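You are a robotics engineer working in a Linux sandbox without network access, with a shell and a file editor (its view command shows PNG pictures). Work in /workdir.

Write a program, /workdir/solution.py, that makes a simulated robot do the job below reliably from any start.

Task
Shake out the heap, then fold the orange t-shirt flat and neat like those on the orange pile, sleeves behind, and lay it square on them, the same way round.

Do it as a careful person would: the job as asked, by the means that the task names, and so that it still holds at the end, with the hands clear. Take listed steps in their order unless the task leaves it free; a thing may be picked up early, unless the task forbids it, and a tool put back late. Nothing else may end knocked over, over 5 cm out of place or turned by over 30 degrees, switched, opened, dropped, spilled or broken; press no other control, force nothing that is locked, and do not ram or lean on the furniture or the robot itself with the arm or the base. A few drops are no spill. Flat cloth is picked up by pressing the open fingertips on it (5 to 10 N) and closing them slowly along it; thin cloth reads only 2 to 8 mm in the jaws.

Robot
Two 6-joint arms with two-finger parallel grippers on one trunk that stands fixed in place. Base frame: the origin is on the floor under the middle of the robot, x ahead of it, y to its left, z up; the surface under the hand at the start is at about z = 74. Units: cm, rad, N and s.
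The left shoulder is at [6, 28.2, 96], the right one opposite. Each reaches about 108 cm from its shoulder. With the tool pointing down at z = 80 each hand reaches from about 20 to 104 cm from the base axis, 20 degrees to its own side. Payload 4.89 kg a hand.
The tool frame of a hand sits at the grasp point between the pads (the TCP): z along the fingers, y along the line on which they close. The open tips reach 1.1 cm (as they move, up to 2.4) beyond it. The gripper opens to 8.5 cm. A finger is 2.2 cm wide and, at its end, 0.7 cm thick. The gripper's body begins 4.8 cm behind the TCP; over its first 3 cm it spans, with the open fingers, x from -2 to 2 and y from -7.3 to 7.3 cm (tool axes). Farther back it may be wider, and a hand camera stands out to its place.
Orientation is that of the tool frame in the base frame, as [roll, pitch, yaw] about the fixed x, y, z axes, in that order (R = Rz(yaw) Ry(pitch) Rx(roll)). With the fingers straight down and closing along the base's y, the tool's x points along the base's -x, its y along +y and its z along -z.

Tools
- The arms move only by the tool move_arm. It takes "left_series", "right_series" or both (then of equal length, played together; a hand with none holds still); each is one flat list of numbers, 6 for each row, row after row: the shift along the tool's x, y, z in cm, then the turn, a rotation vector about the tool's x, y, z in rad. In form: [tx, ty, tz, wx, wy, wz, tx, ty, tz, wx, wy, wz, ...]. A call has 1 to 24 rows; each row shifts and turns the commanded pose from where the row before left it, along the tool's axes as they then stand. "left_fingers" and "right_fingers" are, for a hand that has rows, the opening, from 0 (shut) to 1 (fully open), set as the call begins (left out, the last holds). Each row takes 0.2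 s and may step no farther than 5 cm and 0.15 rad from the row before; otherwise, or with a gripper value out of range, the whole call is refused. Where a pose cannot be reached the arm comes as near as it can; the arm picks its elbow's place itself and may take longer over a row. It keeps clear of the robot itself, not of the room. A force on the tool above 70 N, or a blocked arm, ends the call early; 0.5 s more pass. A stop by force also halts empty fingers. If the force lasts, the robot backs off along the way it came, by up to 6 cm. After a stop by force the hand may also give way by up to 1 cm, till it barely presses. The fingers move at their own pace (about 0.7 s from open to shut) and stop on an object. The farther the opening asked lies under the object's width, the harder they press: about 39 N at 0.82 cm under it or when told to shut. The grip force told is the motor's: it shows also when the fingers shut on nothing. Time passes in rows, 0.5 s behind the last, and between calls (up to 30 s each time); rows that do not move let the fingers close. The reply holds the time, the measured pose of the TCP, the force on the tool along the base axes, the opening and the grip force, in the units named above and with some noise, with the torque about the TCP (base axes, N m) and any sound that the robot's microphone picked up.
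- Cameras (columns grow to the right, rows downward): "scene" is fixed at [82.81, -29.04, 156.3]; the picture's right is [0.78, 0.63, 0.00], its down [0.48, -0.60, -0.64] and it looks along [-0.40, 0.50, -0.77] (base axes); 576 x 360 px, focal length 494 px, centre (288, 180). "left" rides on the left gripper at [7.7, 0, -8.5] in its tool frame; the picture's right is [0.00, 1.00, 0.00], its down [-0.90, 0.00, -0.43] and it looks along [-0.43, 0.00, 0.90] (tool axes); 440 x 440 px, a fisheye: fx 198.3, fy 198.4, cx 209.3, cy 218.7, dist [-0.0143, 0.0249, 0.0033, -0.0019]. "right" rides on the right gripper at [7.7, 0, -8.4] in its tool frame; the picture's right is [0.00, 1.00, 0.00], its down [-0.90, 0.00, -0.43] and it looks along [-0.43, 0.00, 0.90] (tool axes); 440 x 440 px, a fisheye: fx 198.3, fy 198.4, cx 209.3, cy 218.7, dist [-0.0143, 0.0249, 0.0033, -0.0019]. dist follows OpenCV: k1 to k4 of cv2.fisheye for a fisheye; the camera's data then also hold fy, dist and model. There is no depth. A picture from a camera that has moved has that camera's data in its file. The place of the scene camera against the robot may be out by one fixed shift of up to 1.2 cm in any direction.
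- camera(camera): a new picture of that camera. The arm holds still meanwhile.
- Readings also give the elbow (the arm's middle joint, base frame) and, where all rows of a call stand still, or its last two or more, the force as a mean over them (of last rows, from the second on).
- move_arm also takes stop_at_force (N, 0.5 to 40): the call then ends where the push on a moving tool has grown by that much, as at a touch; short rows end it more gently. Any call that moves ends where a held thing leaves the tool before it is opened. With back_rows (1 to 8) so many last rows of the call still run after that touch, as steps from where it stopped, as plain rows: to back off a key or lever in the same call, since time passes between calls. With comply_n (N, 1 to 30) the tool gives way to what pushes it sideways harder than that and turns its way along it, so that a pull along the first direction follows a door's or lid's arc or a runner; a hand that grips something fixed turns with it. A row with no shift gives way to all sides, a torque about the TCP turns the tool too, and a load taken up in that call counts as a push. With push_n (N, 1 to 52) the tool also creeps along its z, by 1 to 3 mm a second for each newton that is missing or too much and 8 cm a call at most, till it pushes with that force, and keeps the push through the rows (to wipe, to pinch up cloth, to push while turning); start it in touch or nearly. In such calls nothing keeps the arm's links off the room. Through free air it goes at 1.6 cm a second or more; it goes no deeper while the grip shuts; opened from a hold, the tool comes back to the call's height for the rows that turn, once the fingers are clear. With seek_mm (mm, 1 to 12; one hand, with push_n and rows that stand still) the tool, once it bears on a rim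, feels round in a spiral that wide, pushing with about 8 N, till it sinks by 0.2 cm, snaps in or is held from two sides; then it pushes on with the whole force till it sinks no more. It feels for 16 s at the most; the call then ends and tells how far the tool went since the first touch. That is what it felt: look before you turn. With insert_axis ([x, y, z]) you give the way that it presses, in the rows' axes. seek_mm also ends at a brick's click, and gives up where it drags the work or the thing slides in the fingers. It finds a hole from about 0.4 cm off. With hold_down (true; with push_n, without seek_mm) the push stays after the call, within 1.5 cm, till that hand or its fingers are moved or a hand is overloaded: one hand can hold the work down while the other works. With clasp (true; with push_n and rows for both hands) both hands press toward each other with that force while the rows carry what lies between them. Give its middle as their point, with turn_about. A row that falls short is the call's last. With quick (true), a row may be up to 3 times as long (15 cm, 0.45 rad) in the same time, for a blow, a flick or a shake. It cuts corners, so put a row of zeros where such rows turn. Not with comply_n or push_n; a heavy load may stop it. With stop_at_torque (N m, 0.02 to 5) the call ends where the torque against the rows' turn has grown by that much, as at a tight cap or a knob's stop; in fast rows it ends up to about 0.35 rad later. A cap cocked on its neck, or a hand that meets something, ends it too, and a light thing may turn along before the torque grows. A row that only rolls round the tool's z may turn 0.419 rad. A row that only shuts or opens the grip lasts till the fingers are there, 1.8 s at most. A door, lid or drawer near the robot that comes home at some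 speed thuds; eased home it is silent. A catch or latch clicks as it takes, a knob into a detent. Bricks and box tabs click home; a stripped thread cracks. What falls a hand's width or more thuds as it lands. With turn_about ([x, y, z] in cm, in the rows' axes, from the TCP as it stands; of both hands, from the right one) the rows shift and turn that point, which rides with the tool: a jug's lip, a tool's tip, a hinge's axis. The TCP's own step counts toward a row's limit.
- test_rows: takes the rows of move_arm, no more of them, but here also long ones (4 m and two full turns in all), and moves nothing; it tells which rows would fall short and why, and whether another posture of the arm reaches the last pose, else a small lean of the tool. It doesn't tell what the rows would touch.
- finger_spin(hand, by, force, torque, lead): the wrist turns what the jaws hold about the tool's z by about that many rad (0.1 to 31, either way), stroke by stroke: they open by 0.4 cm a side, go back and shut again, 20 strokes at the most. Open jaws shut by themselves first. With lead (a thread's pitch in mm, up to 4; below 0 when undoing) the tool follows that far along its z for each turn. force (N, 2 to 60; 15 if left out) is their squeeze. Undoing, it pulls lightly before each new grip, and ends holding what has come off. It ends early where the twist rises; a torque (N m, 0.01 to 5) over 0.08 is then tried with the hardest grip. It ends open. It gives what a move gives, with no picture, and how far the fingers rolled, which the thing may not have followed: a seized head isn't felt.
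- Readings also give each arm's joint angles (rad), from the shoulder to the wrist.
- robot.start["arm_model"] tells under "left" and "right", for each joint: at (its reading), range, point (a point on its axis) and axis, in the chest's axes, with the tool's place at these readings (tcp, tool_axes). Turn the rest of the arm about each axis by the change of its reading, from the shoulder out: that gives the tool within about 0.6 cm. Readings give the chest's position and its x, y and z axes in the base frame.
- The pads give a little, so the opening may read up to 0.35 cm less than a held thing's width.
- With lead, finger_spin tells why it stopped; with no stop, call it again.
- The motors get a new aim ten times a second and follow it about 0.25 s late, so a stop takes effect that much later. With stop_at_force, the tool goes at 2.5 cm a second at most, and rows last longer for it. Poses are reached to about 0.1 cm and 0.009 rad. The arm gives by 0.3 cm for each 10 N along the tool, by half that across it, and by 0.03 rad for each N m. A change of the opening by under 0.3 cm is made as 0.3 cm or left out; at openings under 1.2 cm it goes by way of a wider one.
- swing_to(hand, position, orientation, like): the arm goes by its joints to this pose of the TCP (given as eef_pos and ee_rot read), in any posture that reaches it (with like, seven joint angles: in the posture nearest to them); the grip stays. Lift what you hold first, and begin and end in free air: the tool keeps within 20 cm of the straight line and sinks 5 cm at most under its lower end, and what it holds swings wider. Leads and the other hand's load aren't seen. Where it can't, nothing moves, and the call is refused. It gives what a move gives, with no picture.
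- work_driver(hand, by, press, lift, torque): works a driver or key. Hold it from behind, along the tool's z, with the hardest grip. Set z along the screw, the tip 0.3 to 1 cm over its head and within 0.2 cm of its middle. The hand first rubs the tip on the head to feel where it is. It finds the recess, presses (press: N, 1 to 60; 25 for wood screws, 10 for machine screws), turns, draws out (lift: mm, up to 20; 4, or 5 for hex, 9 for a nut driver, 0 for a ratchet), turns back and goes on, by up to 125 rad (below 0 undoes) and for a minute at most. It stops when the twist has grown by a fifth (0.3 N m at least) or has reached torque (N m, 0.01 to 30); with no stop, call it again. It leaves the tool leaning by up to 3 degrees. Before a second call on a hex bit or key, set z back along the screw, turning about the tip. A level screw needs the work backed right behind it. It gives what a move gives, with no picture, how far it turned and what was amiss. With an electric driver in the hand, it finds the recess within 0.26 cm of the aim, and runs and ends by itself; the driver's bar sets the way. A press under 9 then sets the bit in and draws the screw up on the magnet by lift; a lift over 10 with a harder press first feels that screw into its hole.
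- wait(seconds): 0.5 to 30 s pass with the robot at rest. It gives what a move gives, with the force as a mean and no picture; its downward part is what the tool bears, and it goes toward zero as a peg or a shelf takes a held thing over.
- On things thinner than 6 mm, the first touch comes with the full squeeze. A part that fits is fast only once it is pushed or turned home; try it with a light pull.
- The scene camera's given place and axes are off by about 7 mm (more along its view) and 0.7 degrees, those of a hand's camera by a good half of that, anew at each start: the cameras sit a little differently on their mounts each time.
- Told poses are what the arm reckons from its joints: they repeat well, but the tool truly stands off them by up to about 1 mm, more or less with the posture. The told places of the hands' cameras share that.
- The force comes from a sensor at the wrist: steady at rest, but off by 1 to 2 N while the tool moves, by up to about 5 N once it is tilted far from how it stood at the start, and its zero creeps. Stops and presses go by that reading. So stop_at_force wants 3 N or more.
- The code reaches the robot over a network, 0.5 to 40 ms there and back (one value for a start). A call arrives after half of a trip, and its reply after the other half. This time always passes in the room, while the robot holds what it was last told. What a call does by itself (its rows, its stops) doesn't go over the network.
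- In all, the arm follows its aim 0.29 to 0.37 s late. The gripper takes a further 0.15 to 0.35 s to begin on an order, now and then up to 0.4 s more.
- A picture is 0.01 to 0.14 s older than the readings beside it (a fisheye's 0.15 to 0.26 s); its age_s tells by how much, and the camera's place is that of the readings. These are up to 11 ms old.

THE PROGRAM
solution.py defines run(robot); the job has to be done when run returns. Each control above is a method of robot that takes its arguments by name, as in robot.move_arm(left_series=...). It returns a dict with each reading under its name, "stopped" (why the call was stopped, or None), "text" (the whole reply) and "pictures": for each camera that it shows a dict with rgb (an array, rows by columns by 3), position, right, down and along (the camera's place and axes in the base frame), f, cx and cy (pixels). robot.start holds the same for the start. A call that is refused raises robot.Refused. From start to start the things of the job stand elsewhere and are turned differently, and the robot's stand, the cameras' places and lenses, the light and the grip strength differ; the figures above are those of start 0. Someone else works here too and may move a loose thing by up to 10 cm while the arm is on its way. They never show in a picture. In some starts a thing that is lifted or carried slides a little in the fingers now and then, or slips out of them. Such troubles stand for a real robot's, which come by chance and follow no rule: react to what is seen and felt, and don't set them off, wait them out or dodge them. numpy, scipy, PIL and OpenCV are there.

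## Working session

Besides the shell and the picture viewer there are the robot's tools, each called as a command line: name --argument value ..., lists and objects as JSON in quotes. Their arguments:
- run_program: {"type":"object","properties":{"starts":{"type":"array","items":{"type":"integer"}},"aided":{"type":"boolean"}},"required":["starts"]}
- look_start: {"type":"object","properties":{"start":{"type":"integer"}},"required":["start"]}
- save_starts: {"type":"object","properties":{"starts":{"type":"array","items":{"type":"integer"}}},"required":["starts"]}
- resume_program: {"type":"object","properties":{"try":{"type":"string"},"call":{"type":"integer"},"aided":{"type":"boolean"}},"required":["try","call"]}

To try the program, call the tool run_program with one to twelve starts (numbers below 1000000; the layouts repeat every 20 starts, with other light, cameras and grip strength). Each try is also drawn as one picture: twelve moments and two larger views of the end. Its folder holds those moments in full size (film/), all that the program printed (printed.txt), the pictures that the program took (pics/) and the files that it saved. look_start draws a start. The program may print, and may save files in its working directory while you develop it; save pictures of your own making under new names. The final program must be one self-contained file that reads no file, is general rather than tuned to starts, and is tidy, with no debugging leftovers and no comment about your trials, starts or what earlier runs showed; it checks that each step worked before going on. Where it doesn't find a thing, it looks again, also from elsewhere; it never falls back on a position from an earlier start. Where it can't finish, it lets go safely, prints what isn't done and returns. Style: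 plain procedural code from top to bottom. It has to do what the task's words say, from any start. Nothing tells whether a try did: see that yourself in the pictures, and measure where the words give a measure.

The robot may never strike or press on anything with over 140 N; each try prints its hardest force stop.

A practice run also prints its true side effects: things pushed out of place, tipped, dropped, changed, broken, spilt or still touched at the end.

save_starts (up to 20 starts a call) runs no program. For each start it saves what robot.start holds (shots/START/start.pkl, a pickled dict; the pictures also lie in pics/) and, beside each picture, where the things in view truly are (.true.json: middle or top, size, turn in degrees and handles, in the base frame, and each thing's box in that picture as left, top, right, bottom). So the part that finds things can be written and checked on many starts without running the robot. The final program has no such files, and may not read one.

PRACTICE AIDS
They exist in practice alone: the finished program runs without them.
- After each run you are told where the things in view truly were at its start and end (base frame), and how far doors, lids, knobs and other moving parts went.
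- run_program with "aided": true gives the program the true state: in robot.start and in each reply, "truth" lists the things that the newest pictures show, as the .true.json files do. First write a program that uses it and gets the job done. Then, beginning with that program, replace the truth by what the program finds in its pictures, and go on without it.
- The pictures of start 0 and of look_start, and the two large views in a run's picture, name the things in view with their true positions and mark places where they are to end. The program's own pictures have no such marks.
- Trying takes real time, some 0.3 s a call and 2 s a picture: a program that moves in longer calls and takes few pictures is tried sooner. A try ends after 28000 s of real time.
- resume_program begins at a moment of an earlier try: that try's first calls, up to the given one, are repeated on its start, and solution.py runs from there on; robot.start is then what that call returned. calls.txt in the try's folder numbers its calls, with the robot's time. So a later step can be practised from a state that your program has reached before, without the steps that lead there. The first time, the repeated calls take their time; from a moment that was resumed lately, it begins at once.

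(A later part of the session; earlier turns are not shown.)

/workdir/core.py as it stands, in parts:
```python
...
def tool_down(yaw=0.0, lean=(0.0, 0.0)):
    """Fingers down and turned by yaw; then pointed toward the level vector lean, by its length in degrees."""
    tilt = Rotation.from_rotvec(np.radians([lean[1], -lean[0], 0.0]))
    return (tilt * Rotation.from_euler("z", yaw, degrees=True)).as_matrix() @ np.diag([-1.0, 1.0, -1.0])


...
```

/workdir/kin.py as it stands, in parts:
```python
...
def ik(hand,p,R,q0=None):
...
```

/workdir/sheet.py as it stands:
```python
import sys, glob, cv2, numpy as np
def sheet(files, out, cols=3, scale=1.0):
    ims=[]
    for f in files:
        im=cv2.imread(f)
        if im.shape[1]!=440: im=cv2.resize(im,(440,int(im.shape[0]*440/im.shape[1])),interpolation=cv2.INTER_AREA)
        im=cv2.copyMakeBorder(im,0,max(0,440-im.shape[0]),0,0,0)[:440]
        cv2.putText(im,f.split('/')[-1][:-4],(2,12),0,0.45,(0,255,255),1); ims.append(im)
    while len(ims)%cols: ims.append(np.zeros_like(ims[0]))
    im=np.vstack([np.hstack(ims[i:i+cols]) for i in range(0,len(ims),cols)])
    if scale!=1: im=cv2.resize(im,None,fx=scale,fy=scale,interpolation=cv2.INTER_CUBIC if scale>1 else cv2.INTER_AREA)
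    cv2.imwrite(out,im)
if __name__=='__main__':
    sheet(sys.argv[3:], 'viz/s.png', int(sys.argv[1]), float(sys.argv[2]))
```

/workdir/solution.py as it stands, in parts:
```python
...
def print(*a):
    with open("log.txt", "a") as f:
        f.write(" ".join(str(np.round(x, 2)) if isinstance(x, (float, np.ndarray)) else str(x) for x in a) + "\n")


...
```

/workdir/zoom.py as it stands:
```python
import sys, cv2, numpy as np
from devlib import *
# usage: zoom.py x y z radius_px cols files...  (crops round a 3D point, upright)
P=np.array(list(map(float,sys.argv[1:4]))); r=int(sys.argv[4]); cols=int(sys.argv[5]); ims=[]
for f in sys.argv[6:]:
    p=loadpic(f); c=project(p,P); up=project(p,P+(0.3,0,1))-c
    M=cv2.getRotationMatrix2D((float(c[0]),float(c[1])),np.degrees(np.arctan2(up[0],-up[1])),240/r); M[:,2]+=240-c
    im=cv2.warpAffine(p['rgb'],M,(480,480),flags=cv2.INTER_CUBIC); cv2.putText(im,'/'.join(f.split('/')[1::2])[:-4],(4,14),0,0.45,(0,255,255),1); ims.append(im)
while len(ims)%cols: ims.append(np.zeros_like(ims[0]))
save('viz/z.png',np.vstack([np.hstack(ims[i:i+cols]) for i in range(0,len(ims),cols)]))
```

View /workdir/viz/r.png

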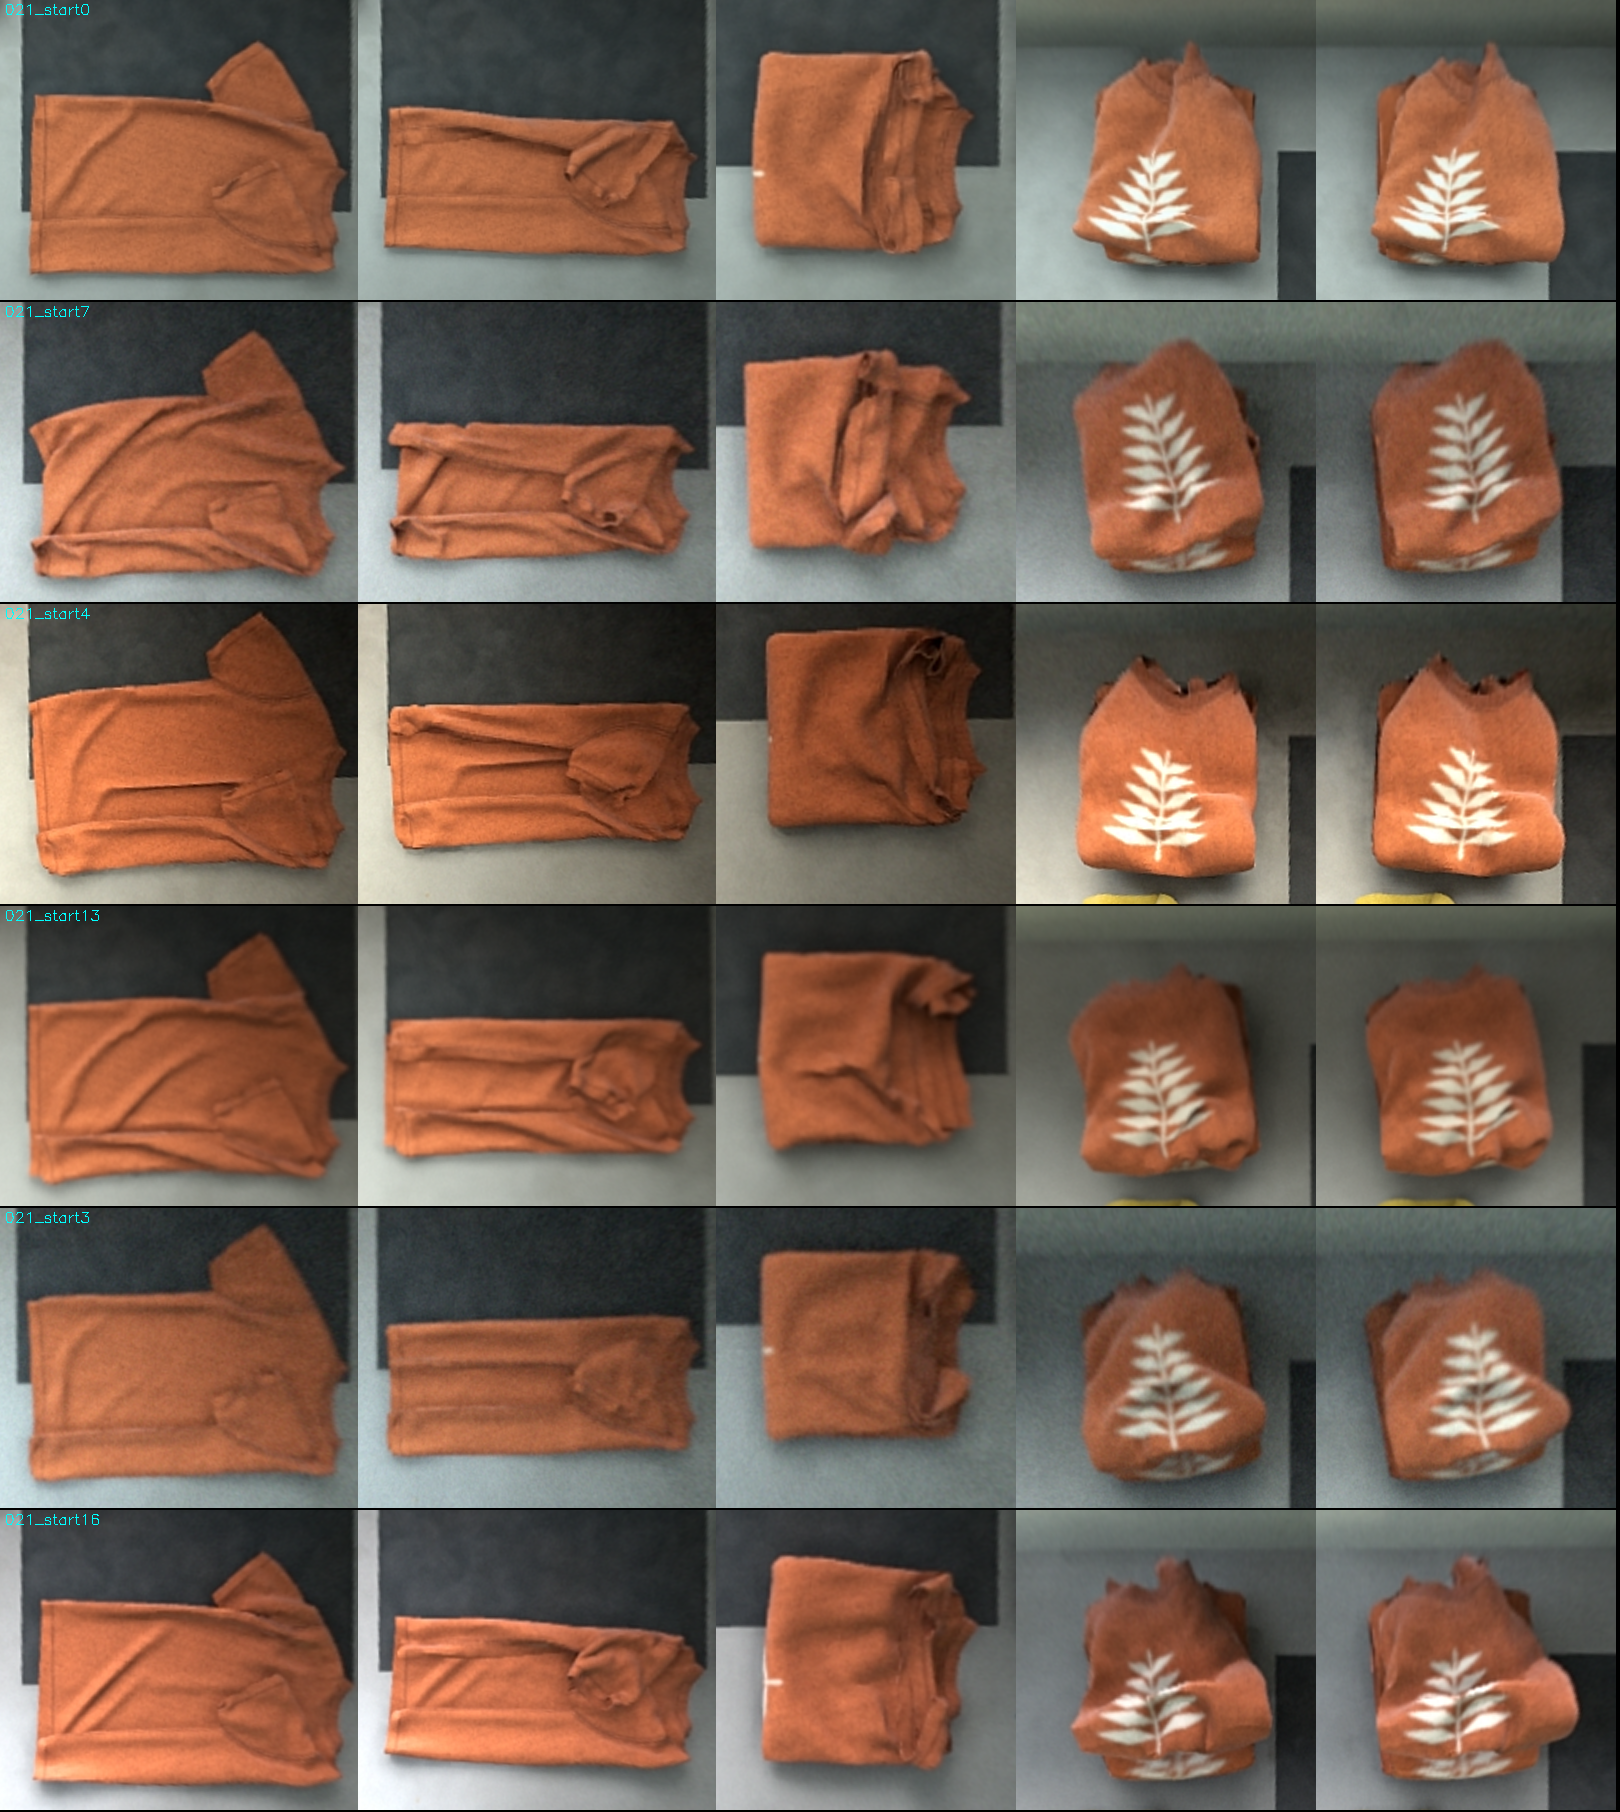

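```bash
cd /workdir && cat runs/021_start3/log.txt | cut -c1-230 | tail -60; ls runs/021_start3 runs/021_start3/pics; cat runs/021_start3/printed.txt | head; tail -45 runs/021_start3/calls.txt | cut -c1-120
```

```text
LOOK area 1251 [0.53, 1.55, 1.95]
  look t=53.7 l [65.62, 26.1, 115.76] F[-0.1, -0.3, -0.2] gap 8.47 r [65.61, -0.04, 115.69] F[0.2, 0.2, 0.4] gap 8.47
       [[76.9, -3.0, 75.2], [75.7, 28.0, 76.7], [49.9, 31.8, 74.1], [50.0, -3.9, 74.1]] neck [39.1, 14.4, 74.2] open 0.83 top 77.6
  print 66.94
HEM [77.88 12.88] [-1.   -0.01] True 2.19
  down t=57.0 l [76.64, 28.15, 76.8] F[0.5, 0.1, 4.8] gap 4.23 r [76.92, -2.26, 76.75] F[0.1, 0.5, 4.7] gap 4.21
  shut t=58.7 l [76.64, 28.17, 76.92] F[0.1, -0.1, 5.8] gap 0.32 r [76.93, -2.31, 76.82] F[-1.4, 0.8, 6.6] gap 0.43
  lifted t=62.6 l [51.24, 28.17, 126.54] F[1.7, 0.1, 1.5] gap 0.29 r [50.98, -2.13, 126.27] F[1.0, -1.0, -1.6] gap 0.43
       [[50.9, -1.7, 124.5], [51.1, 27.5, 126.7], [54.9, 30.8, 93.3], [52.8, -5.7, 94.5]] neck [52.7, 13.6, 86.7] open 0.13 top 128.3
  half 15.6 pull 2.0
  shaken t=66.8 l [51.25, 29.48, 126.53] F[1.2, -1.1, 1.6] gap 0.32 r [50.94, -3.46, 126.33] F[1.0, -0.6, -1.4] gap 0.43
       [[50.9, -3.0, 124.6], [51.1, 28.8, 126.7], [53.7, 29.5, 92.8], [52.1, -6.5, 94.2]] neck [51.0, 13.5, 86.9] open 0.11 top 128.1
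LOOK area 1402 [0.56, 2.34, 2.34]
  look t=76.6 l [65.7, 25.94, 115.87] F[0.0, 0.0, 0.3] gap 8.53 r [65.44, 0.04, 115.76] F[0.0, -0.1, 0.3] gap 8.47
       [[80.8, -2.8, 75.4], [82.2, 28.0, 75.3], [50.5, 31.8, 74.1], [50.6, -4.8, 74.1]] neck [40.5, 15.0, 74.2] open 0.92 top 77.5
  print 55.75
HEM [81.62 12.5 ] [-1.    0.04] True 0.45
  fit hem [82.15 13.01  3.1  16.3 ] neck shift [0.33 0.14] misfit 0.17
  down t=80.2 l [80.15, 3.09, 76.66] F[-1.6, 0.3, 8.2] gap 4.29 r [42.8, 4.54, 76.52] F[0.1, -0.4, 3.1] gap 4.21
  shut t=85.8 l [80.23, 3.03, 76.89] F[-0.2, -0.5, 5.5] gap 0.43 r [42.85, 4.6, 76.71] F[1.3, 0.3, 6.4] gap 0.43
  lifted t=89.7 l [60.12, 32.87, 116.45] F[1.4, 0.1, 1.0] gap 0.41 r [59.91, -6.87, 116.42] F[0.6, -1.1, -1.2] gap 0.41
       [[60.4, 32.9, 111.2], [57.0, 32.6, 91.4], [59.9, 1.0, 80.7], [64.2, 1.2, 104.3]] neck [61.3, -8.1, 105.2] open 0.12 top 116.4
  shaken t=92.2 l [60.07, 32.82, 116.47] F[1.6, -0.5, 1.1] gap 0.41 r [59.94, -6.9, 116.4] F[0.6, -1.3, -1.1] gap 0.41
       [[60.3, 32.9, 111.2], [59.9, 33.2, 91.4], [55.0, 1.1, 81.0], [64.7, 0.5, 104.1]] neck [59.8, -8.2, 104.9] open 0.18 top 116.4
  side1 t=101.7 l [62.6, 25.93, 111.84] F[0.4, 0.1, -0.4] gap 8.53 r [62.39, 0.01, 111.77] F[-0.1, -0.1, 0.5] gap 8.53
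       [[44.9, 33.2, 75.5], [63.7, 33.3, 74.4], [73.7, 0.3, 74.3], [53.4, -0.8, 75.9]] neck [49.4, -9.0, 74.2] open 0.77 top 76.7
  fold fit [3.923e+01 3.287e+01 3.000e-02] misfit 0.12 neck [0.71 8.53] misfit 0.40
  width 18.6 hem [ 1.8  23.98] tip [32.93 34.27] sleeve [32.68 32.55]
  down t=105.2 l [63.14, 31.91, 76.71] F[-0.1, 0.3, 4.2] gap 3.60 r [72.77, 1.14, 76.69] F[-0.2, -0.5, 6.2] gap 3.60
  shut t=107.2 l [63.18, 31.9, 76.82] F[-0.8, 0.2, 5.6] gap 0.32 r [72.74, 1.11, 76.8] F[-0.6, -0.6, 7.1] gap 0.29
  over t=111.1 l [54.28, 31.54, 78.23] F[-0.1, 1.5, 1.4] gap 0.32 r [45.66, 0.4, 79.04] F[0.5, 0.2, 0.4] gap 0.29
       [[46.2, 33.4, 75.5], [55.4, 33.0, 76.2], [46.7, -0.6, 77.5], [53.9, -0.2, 76.0]] neck [50.7, -8.5, 74.3] open 0.53 top 78.4
  side2 t=116.7 l [57.45, 26.09, 109.84] F[0.3, 0.1, -0.1] gap 8.53 r [57.39, 0.16, 109.68] F[-0.7, -0.3, 0.0] gap 8.53
       [[46.2, 33.4, 75.5], [53.8, 33.3, 76.3], [45.9, 0.1, 75.9], [54.2, -0.2, 75.8]] neck [50.7, -8.5, 74.3] open 0.54 top 76.7
  strip (18.701807022094727, 43.65056610107422) hem -21.33 -8.93 9.03 top 21.83 chest [-9.18  9.22]
  down t=120.5 l [56.5, 30.89, 76.96] F[-1.7, 0.2, 11.2] gap 3.60 r [42.14, 30.49, 76.84] F[-0.2, -0.9, 7.1] gap 3.65
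  shut t=122.7 l [56.53, 30.85, 77.13] F[1.3, 0.1, 5.6] gap 0.52 r [42.11, 30.44, 76.93] F[0.2, 0.7, 7.0] gap 0.43
  over t=127.1 l [57.45, -2.93, 79.79] F[-0.1, 2.1, -1.0] gap 0.49 r [43.18, -3.34, 79.92] F[0.5, -1.5, 0.0] gap 0.41
       [[46.4, 0.0, 79.1], [55.6, -0.7, 79.4], [45.9, 1.4, 75.6], [54.2, 1.0, 75.3]] neck [50.5, -7.3, 74.2] open 0.27 top 79.6
  packet [50.32 12.87] [ 0.02 -1.  ] length 21.5 width 18.3 misfit 0.12 out 0.0
  packet t=132.7 l [57.48, 16.0, 105.75] F[0.4, 0.0, 0.0] gap 8.53 r [57.49, -9.89, 105.82] F[-0.2, -0.4, 0.4] gap 8.47
       [[47.0, -7.5, 76.1], [54.9, -7.1, 74.9], [45.8, 1.4, 75.6], [54.2, 1.0, 75.3]] neck [50.5, -7.3, 74.2] open 0.27 top 79.1
PILE [89.76 49.57] [0.99 0.16] 21.58 18.35 4.0
  down t=146.5 l [50.23, 13.14, 78.04] F[1.6, 3.8, 7.1] gap 6.55 r [79.98, -5.89, 93.87] F[0.6, -2.6, -0.9] gap 8.47
  under t=148.2 l [50.36, 9.09, 78.04] F[2.3, 2.3, 4.9] gap 6.53 r [79.98, -5.89, 93.86] F[0.4, -2.3, -0.8] gap 8.47
       [[47.0, -7.6, 75.9], [54.9, -7.1, 74.9], [45.8, 1.3, 75.6], [54.2, 0.9, 75.3]] neck [50.5, -7.3, 74.2] open 0.26 top 79.0
  gripped t=150.6 l [50.36, 9.05, 78.2] F[2.0, 1.1, 2.1] gap 0.72 r [79.98, -5.89, 93.86] F[0.3, -2.4, -0.8] gap 8.47
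       [[47.3, -8.2, 74.5], [54.7, -7.4, 74.8], [45.9, 1.3, 75.6], [54.2, 0.9, 75.3]] neck [50.5, -7.3, 74.2] open 0.24 top 79.6
  grip 5.63
  hanging t=153.5 l [50.58, -0.7, 104.15] F[0.9, 0.1, -0.9] gap 0.67 r [79.99, -5.89, 93.85] F[0.8, -2.1, -0.6] gap 8.47
       [[49.8, -2.0, 85.5], [53.4, -1.4, 86.3], [47.0, -2.4, 94.2], [53.9, -0.8, 93.7]] neck [51.3, 3.5, 85.6] open 0.1 top 105.9
  over t=159.9 l [94.87, 50.47, 102.67] F[0.0, 1.9, 0.0] gap 0.64 r [80.0, -5.92, 93.85] F[0.8, -2.4, -0.6] gap 8.47
       [[91.5, 50.5, 81.0], [98.6, 49.2, 85.1], [96.1, 52.5, 92.4], [97.8, 48.2, 92.7]] neck [103.6, 50.2, 85.7] open 0.11 top 104.3
  half t=162.0 l [86.58, 49.18, 91.58] F[0.3, 2.7, 1.5] gap 0.64 r [79.98, -5.89, 93.86] F[0.6, -2.4, -0.7] gap 8.47
       [[90.9, 50.7, 78.3], [96.3, 47.3, 79.1], [90.7, 52.3, 82.1], [92.7, 46.8, 82.9]] neck [100.3, 49.0, 79.2] open 0.15 top 93.0
  laid t=164.2 l [82.77, 48.49, 82.56] F[0.0, 3.1, 1.9] gap 0.64 r [79.97, -5.89, 93.87] F[0.5, -2.5, -0.7] gap 8.47
       [[90.9, 50.7, 78.3], [96.0, 47.0, 79.8], [90.0, 52.1, 80.3], [91.4, 45.6, 81.5]] neck [98.9, 48.7, 79.8] open 0.19 top 84.1
DONE [86.55 49.38] [0.99 0.14] 17.5 17.11 10.0
  end t=172.3 l [79.99, 57.43, 104.66] F[0.1, 0.3, 0.4] gap 8.47 r [79.99, -5.91, 93.87] F[0.8, -2.2, -0.9] gap 8.47
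       [[90.9, 50.7, 78.3], [96.1, 47.0, 79.8], [90.0, 52.1, 80.4], [91.4, 45.6, 81.5]] neck [98.9, 48.7, 79.8] open 0.21 top 84.2
runs/021_start3:
calls.txt
film
film.png
log.txt
pics
printed.txt
solution.py

runs/021_start3/pics:
000_left.json
000_left.png
000_right.json
000_right.png
000_scene.json
000_scene.png
003_left.json
003_left.png
004_right.json
004_right.png
006_left.json
006_left.png
029_left.json
029_left.png
030_right.json
030_right.png
046_left.json
046_left.png
047_right.json
047_right.png
062_left.json
062_left.png
063_right.json
063_right.png
078_left.json
078_left.png
079_right.json
079_right.png
086_right.json
086_right.png
087_scene.json
087_scene.png
092_left.json
092_left.png
093_right.json
093_right.png
100_right.json
100_right.png
101_scene.json
101_scene.png
106_left.json
106_left.png
107_right.json
107_right.png
112_left.json
112_left.png
116_left.json
116_left.png
122_left.json
122_left.png
123_scene.json
123_scene.png
125_scene.json
125_scene.png
128_right.json
128_right.png
129_scene.json
129_scene.png
131_right.json
131_right.png
132_scene.json
132_scene.png
134_right.json
134_right.png
135_scene.json
135_scene.png
138_right.json
138_right.png
141_left.json
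141_left.png
144_left.json
144_left.png
78 120.5 s move_arm
79 122.7 s move_arm
80 127.1 s move_arm
81 127.2 s camera
82 127.2 s camera
83 128.6 s move_arm
84 130.3 s move_arm
85 131.7 s move_arm
86 132.7 s move_arm
87 132.7 s camera
88 132.7 s camera
89 134.8 s move_arm
90 137.1 s move_arm
91 138.8 s move_arm
92 138.8 s camera
93 140.7 s move_arm
94 142.4 s move_arm
95 142.4 s camera
96 144.9 s move_arm
97 146.5 s move_arm
98 148.2 s move_arm
99 150.6 s move_arm
100 150.6 s camera
101 150.6 s camera
102 153.5 s move_arm
103 153.5 s camera
104 159.0 s move_arm
105 159.9 s move_arm
106 159.9 s camera
107 159.9 s camera
108 162.0 s move_arm
109 162.0 s camera
110 162.1 s camera
111 164.2 s move_arm
112 164.3 s camera
113 164.3 s camera
114 165.7 s move_arm
115 167.6 s move_arm
116 167.6 s camera
117 169.5 s move_arm
118 170.3 s move_arm
119 170.3 s camera
120 171.5 s move_arm
121 172.3 s move_arm
122 172.4 s camera
```

```bash
cd /workdir && python3 -c "
import json
d=json.load(open('shots/0/pics/000_scene.true.json'))
print(json.dumps(d)[:3000])
"; ls shots/0 shots/0/pics
```

```text
{"time_s": 0.0, "things": [{"name": "orange t-shirt", "centre": [54.8, 1.5, 77.6], "corners": [[45.6, 8.1, 74.3], [52.0, -7.9, 74.4], [63.6, -5.0, 76.8], [57.8, 10.9, 74.4]], "top_z": 86.4, "own_corners": [[48.8, 1.3, 74.4], [54.5, 1.8, 74.3], [58.2, -7.8, 74.3], [50.5, 8.6, 74.3]], "lies_open": 0.19, "neck": [63.2, 0.1, 74.4], "box": [223, 238, 319, 350]}, {"name": "clamp board", "centre": [58.5, -33.5, 76.9], "size": [29.0, 23.0, 5.8], "yaw": -90.0, "tilt": 0, "foot_top_z": [74.0, 79.8], "box": [148, 352, 159, 360]}, {"name": "blue clamp bar", "centre": [74.7, -33.5, 74.7], "size": [29.0, 3.2, 1.4], "yaw": -90.0, "tilt": 0, "foot_top_z": [74.0, 75.4]}, {"name": "black knob nut", "centre":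 [63.0, -52.7, 74.8], "size": [3.2, 3.2, 1.7], "yaw": 90.0, "tilt": 0, "foot_top_z": [74.0, 75.7]}, {"name": "yellow napkin", "centre": [57.4, 45.8, 76.1], "corners": [[45.5, 47.3, 74.1], [51.9, 38.4, 75.2], [69.8, 45.1, 74.1], [69.3, 56.1, 74.1]], "top_z": 80.5, "own_corners": [[53.3, 51.2, 74.0], [49.5, 39.9, 75.0], [55.0, 38.0, 74.1], [69.3, 56.1, 74.1]], "lies_open": 0.26, "box": [367, 121, 479, 191]}, {"name": "round blue block", "centre": [55.0, -53.5, 74.8], "size": [5.4, 5.4, 1.6], "yaw": 90.0, "tilt": 0, "foot_top_z": [74.0, 75.6]}, {"name": "black knob nut", "centre": [69.5, -52.7, 74.8], "size": [3.2, 3.2, 1.7], "yaw": 90.0, "tilt": 0, "foot_top_z": [74.0, 75.7]}, {"name": "shallow wooden tray", "centre": [89.2, -34.4, 76.2], "size": [28.0, 21.0, 4.5], "yaw": -94.0, "tilt": 0, "foot_top_z": [74.0, 78.5]}, {"name": "folded orange t-shirt", "centre": [85.9, 42.6, 77.1], "size": [18.9, 22.9, 2.1], "yaw": -90.0, "tilt": 0, "foot_top_z": [76.1, 78.2], "box": [464, 178, 576, 291]}]}
shots/0:
pics
start.pkl

shots/0/pics:
000_left.json
000_left.png
000_left.true.json
000_right.json
000_right.png
000_right.true.json
000_scene.json
000_scene.png
000_scene.true.json
```

```bash
cd /workdir && python3 zoom.py 50 5 80 110 3 runs/021_start3/pics/{101,123}_scene.png runs/021_start3/pics/122_left.png && cp viz/z.png viz/z1.png && python3 zoom.py 88 49 86 90 4 runs/021_start3/pics/{112_left,128_right,131_right,134_right,138_right,141_left,129_scene,132_scene}.png
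```

```text
(no output)
```

View /workdir/viz/z.png

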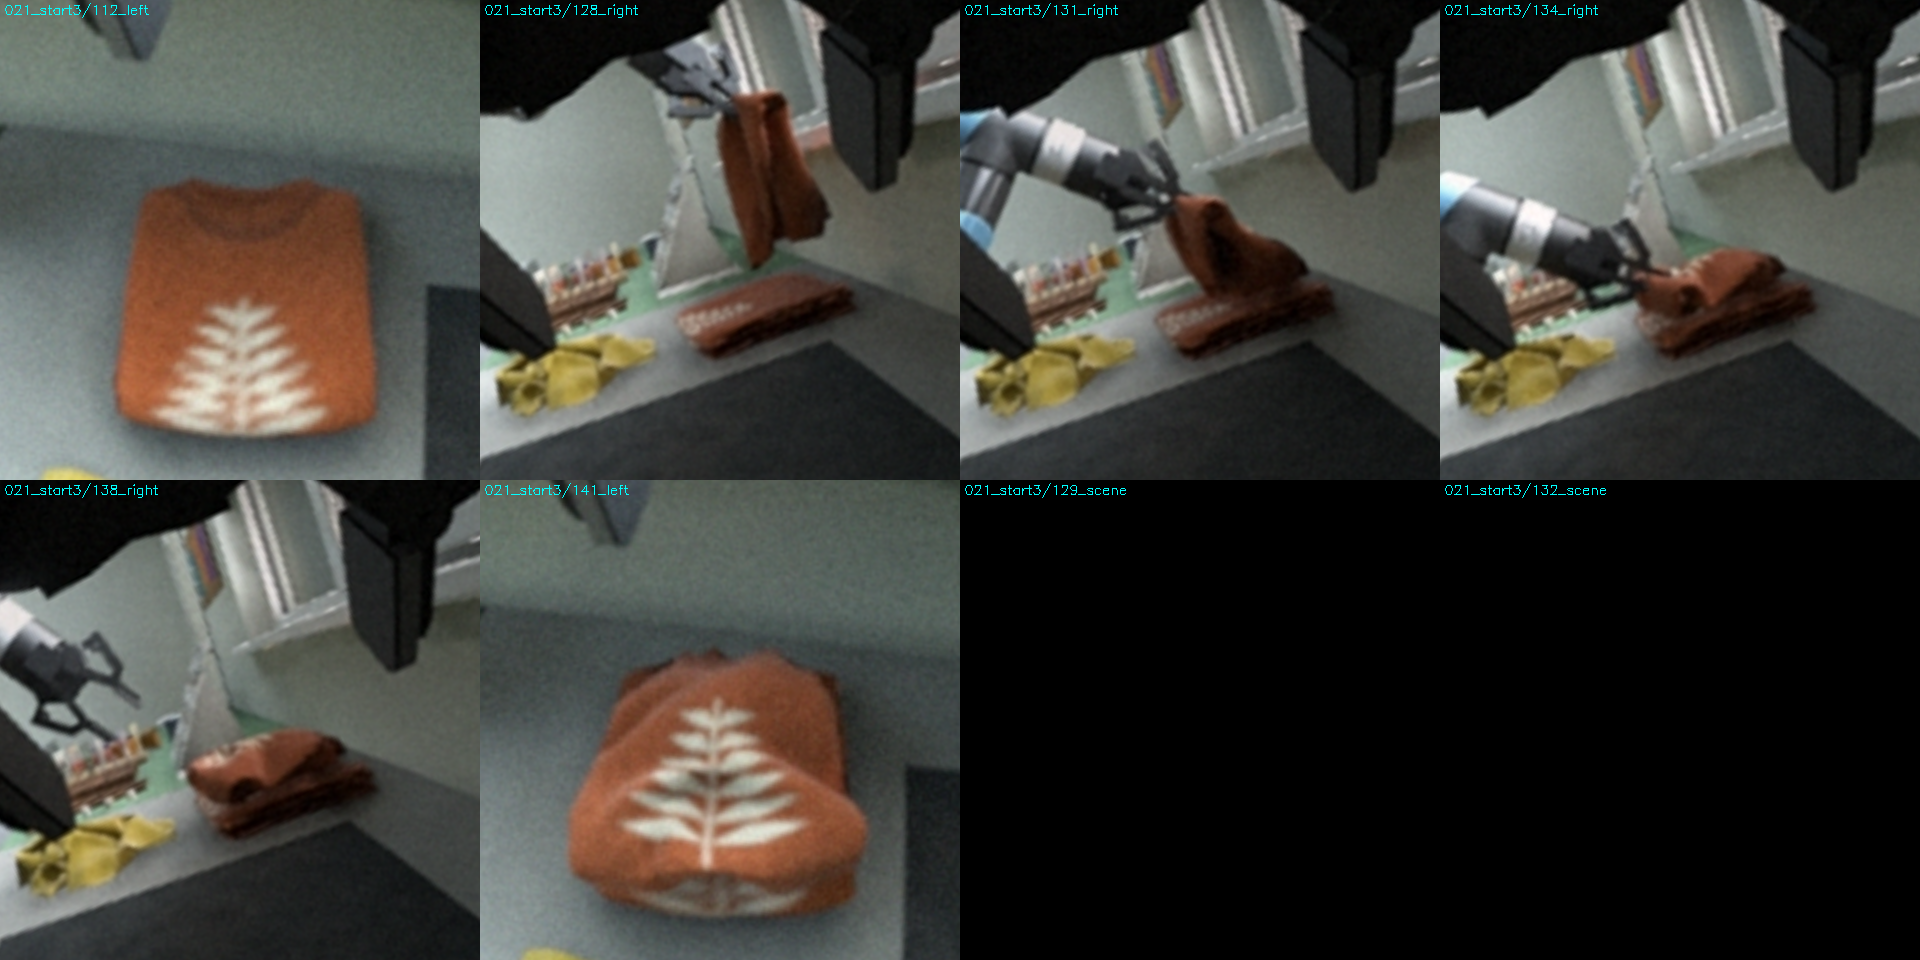

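View /workdir/runs/021_start3/film.png

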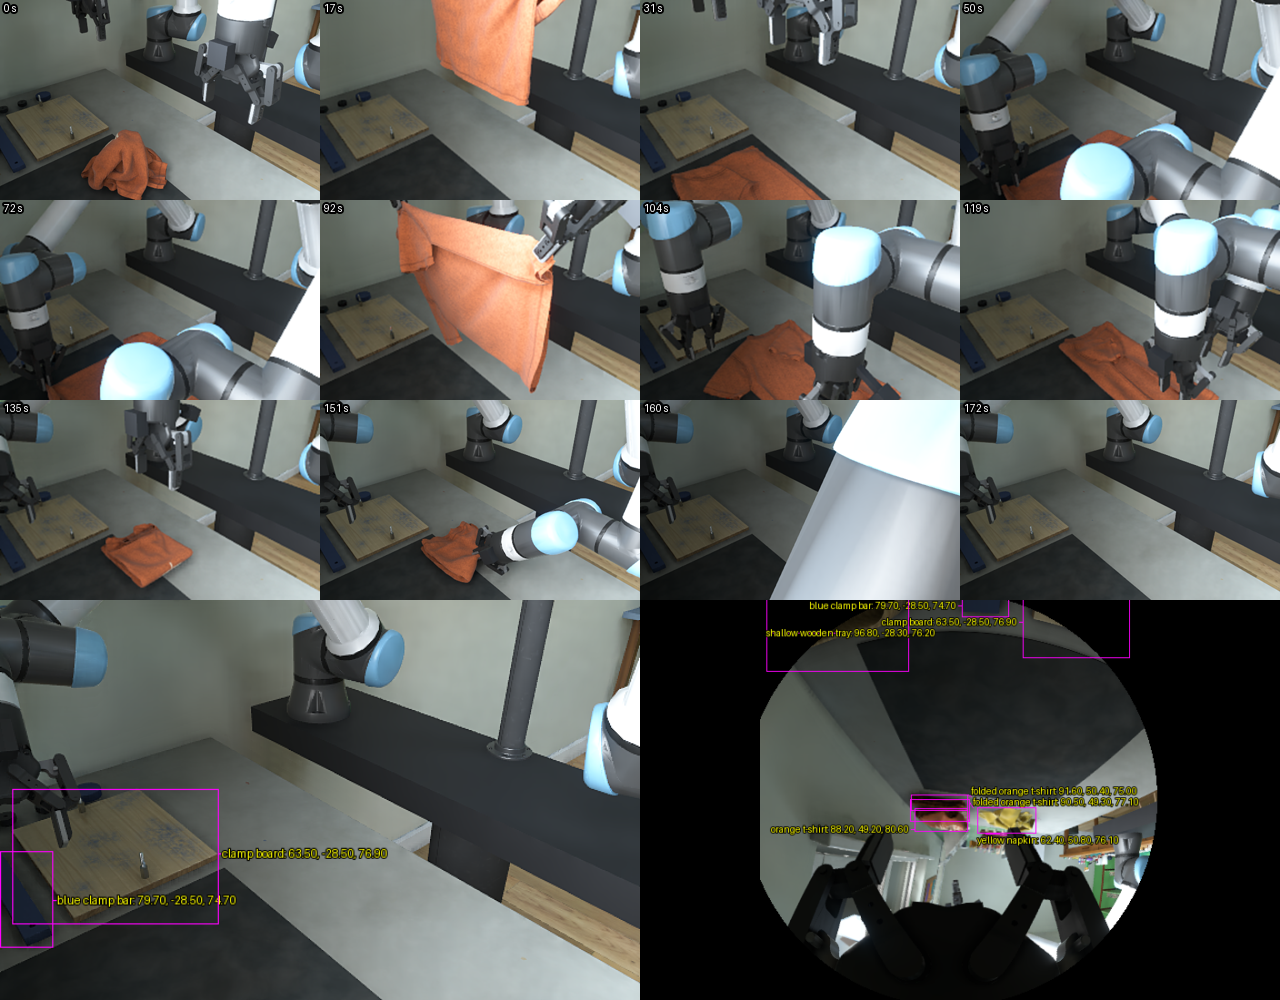

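```bash
cd /workdir && ls runs/008_start0/pics/*.png | tr '\n' ' '; cat runs/008_start0/printed.txt | cut -c1-250 | tail -30; cat kin.py; python3 - <<'E'
import json
for s in range(20):
    for cam in ('scene','left','right'):
        d=json.load(open(f'shots/{s}/pics/000_{cam}.true.json'))
        p=[t for t in d['things'] if t['name'].startswith('folded')]
        if p: print(s,[(t['centre'],t['yaw']) for t in p]); break
    else: print(s,'-')
E
```

```text
runs/008_start0/pics/085_scene.png runs/008_start0/pics/086_left.png runs/008_start0/pics/091_left.png runs/008_start0/pics/092_scene.png runs/008_start0/pics/094_left.png runs/008_start0/pics/095_scene.png runs/008_start0/pics/099_right.png runs/008_start0/pics/100_scene.png runs/008_start0/pics/102_scene.png runs/008_start0/pics/105_left.png runs/008_start0/pics/106_right.png runs/008_start0/pics/107_scene.png 57.36774999999989 5.592500000000001
down t=108.5  l [57.92, 5.53, 78.3] F[-0.6, 0.4, 2.2] gap 6.51 r [50.04, -24.91, 99.85] F[-0.5, 0.0, -0.1] gap 8.51
down t=109.4  l [57.49, 5.53, 78.26] F[2.2, 0.6, 5.9] gap 6.55 r [50.04, -24.92, 99.85] F[-0.2, 0.3, 0.3] gap 8.51
in t=111.1  l [52.97, 5.58, 78.21] F[1.8, 0.4, 5.7] gap 6.55 r [50.03, -24.92, 99.85] F[-0.3, 0.2, 0.3] gap 8.51
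     [[37.0, 7.0, 74.2], [36.9, 5.8, 74.2], [47.0, 5.9, 76.5], [46.4, 6.6, 75.0]] neck [39.0, 5.3, 74.2] open 0.24 top 79.1
shut t=114.9  l [52.95, 5.56, 78.45] F[-0.2, 0.6, 1.4] gap 0.89 r [50.04, -24.92, 99.85] F[-0.5, 0.1, 0.4] gap 8.51
     [[36.8, 7.1, 74.4], [37.0, 6.1, 74.2], [47.3, 5.8, 76.3], [46.2, 6.6, 74.9]] neck [38.8, 5.4, 74.2] open 0.22 top 79.8
up t=122.1  l [68.05, 13.59, 103.88] F[-0.3, -0.7, -0.5] gap 0.85 r [45.02, -24.95, 92.06] F[-0.7, 0.2, 1.1] gap 8.51
     [[64.9, 15.1, 86.8], [66.0, 14.0, 87.0], [67.2, 14.0, 97.5], [68.6, 14.8, 95.2]] neck [69.3, 13.1, 87.5] open 0.11 top 105.7
laid t=126.5  l [54.94, 13.54, 77.58] F[1.4, -1.5, 1.0] gap 0.81 r [45.01, -24.95, 92.06] F[-1.1, 0.1, 1.1] gap 8.51
     [[69.9, 16.2, 75.2], [70.1, 13.8, 75.6], [60.5, 14.0, 75.0], [62.4, 15.0, 76.8]] neck [70.4, 13.9, 76.0] open 0.2 top 80.5
seen t=132.1  l [62.04, 13.53, 99.97] F[-0.1, 0.1, 0.0] gap 3.81 r [45.03, -24.95, 92.06] F[-0.9, 0.5, 1.2] gap 8.51
     [[70.0, 16.2, 74.9], [70.3, 13.7, 75.5], [60.5, 14.0, 75.2], [62.6, 15.0, 77.0]] neck [70.7, 13.9, 75.9] open 0.23 top 79.3
import numpy as np, pickle
from scipy.spatial.transform import Rotation as Rot
from scipy.optimize import least_squares
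from base import down
M=pickle.load(open('shots/0/start.pkl','rb'))['arm_model']
IDX=[0,1,3,4,5,6]
def fk(hand,q,points=False):
    m=M[hand]; R=np.eye(3); t=np.zeros(3); pts=[]
    for j,i in enumerate(IDX):
        a=np.array(m['axis'][i]); a/=np.linalg.norm(a); p=np.array(m['point'][i])
        pts.append(R@p+t+[0,0,96])
        Q=Rot.from_rotvec(a*(q[j]-m['at'][i])).as_matrix()
        t=t+R@(p-Q@p); R=R@Q
    out=(R@np.array(m['tcp'])+t+[0,0,96], R@np.array(m['tool_axes']).T)
    return out+(pts,) if points else out
def ik(hand,p,R,q0=None):
    m=M[hand]
    if q0 is None: q0=np.array(m['at'])[IDX]
    lo=np.array(m['range'])[IDX,0]; hi=np.array(m['range'])[IDX,1]; hi[2]=min(hi[2],2.74)
    def f(q):
        a,A=fk(hand,q); return np.r_[a-p,20*Rot.from_matrix(A.T@R).as_rotvec()]
    r=least_squares(f,np.clip(q0,lo+1e-3,hi-1e-3),bounds=(lo,hi))
    return r.x,np.linalg.norm(r.fun)
0 [([85.9, 42.6, 77.1], -90.0)]
1 -
2 -
3 -
4 -
5 [([84.0, 36.2, 77.1], -81.0), ([85.1, 37.3, 75.0], -83.0)]
6 [([85.2, 38.3, 77.1], -90.0)]
7 [([91.7, 44.3, 77.1], -85.0), ([92.9, 45.1, 75.0], -88.0)]
8 [([84.0, 48.8, 77.1], -83.0), ([85.2, 49.7, 75.0], -86.0)]
9 [([93.3, 43.9, 77.1], -80.0), ([94.4, 45.1, 75.0], -83.0)]
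10 -
11 [([88.5, 40.4, 77.1], -89.0)]
12 [([87.9, 48.3, 77.1], -86.0), ([89.1, 48.9, 75.0], -89.0)]
13 -
14 [([89.6, 36.8, 77.1], -102.0)]
15 [([83.8, 47.8, 77.1], -85.0), ([85.0, 48.5, 75.0], -88.0)]
16 -
17 [([85.4, 45.4, 77.1], -87.0)]
18 [([82.7, 49.6, 77.1], -86.0)]
19 [([84.4, 46.7, 77.1], -84.0)]
```

```bash
cd /workdir && python3 sheet.py 4 0.9 runs/008_start0/pics/{086_left,085_scene,095_scene,099_right,100_scene,102_scene,105_left,107_scene}.png; cat > t6.py <<'E'
import numpy as np
from kin import *
from core import tool_down
def reach(hand,xy,z,pitch,head,yawoff):
    d=np.array([np.cos(np.radians(head)),np.sin(np.radians(head))])
    best=9
    for q0 in (None,np.array([0.6,0.9,0.8,1.0,1.5,0.5]),np.array([0.7,1.0,0.5,0.5,1.5,-1.0])):
        q,e=ik(hand,np.array([*xy,z]),tool_down(head+yawoff,pitch*d),q0)
        best=min(best,e)
    return best
for hand,head in (('right',0),('right',40),('left',0)):
  for pitch in (25,48,65,85):
    out=[]
    for y in (30,38,46):
        x=60
        while reach(hand,(x,y),80,pitch,head,-90 if hand=='left' else 90)<0.2: x+=2
        out.append(x-2)
    print(hand,head,pitch,out)
E
python3 t6.py
```

```text
right 0 25 [74, 62, 58]
right 0 48 [78, 66, 58]
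right 0 65 [76, 64, 58]
right 0 85 [66, 58, 58]
right 40 25 [78, 68, 58]
right 40 48 [84, 76, 66]
right 40 65 [86, 76, 66]
right 40 85 [80, 72, 58]
left 0 25 [106, 108, 108]
left 0 48 [112, 112, 112]
left 0 65 [112, 112, 112]
left 0 85 [58, 58, 58]
```

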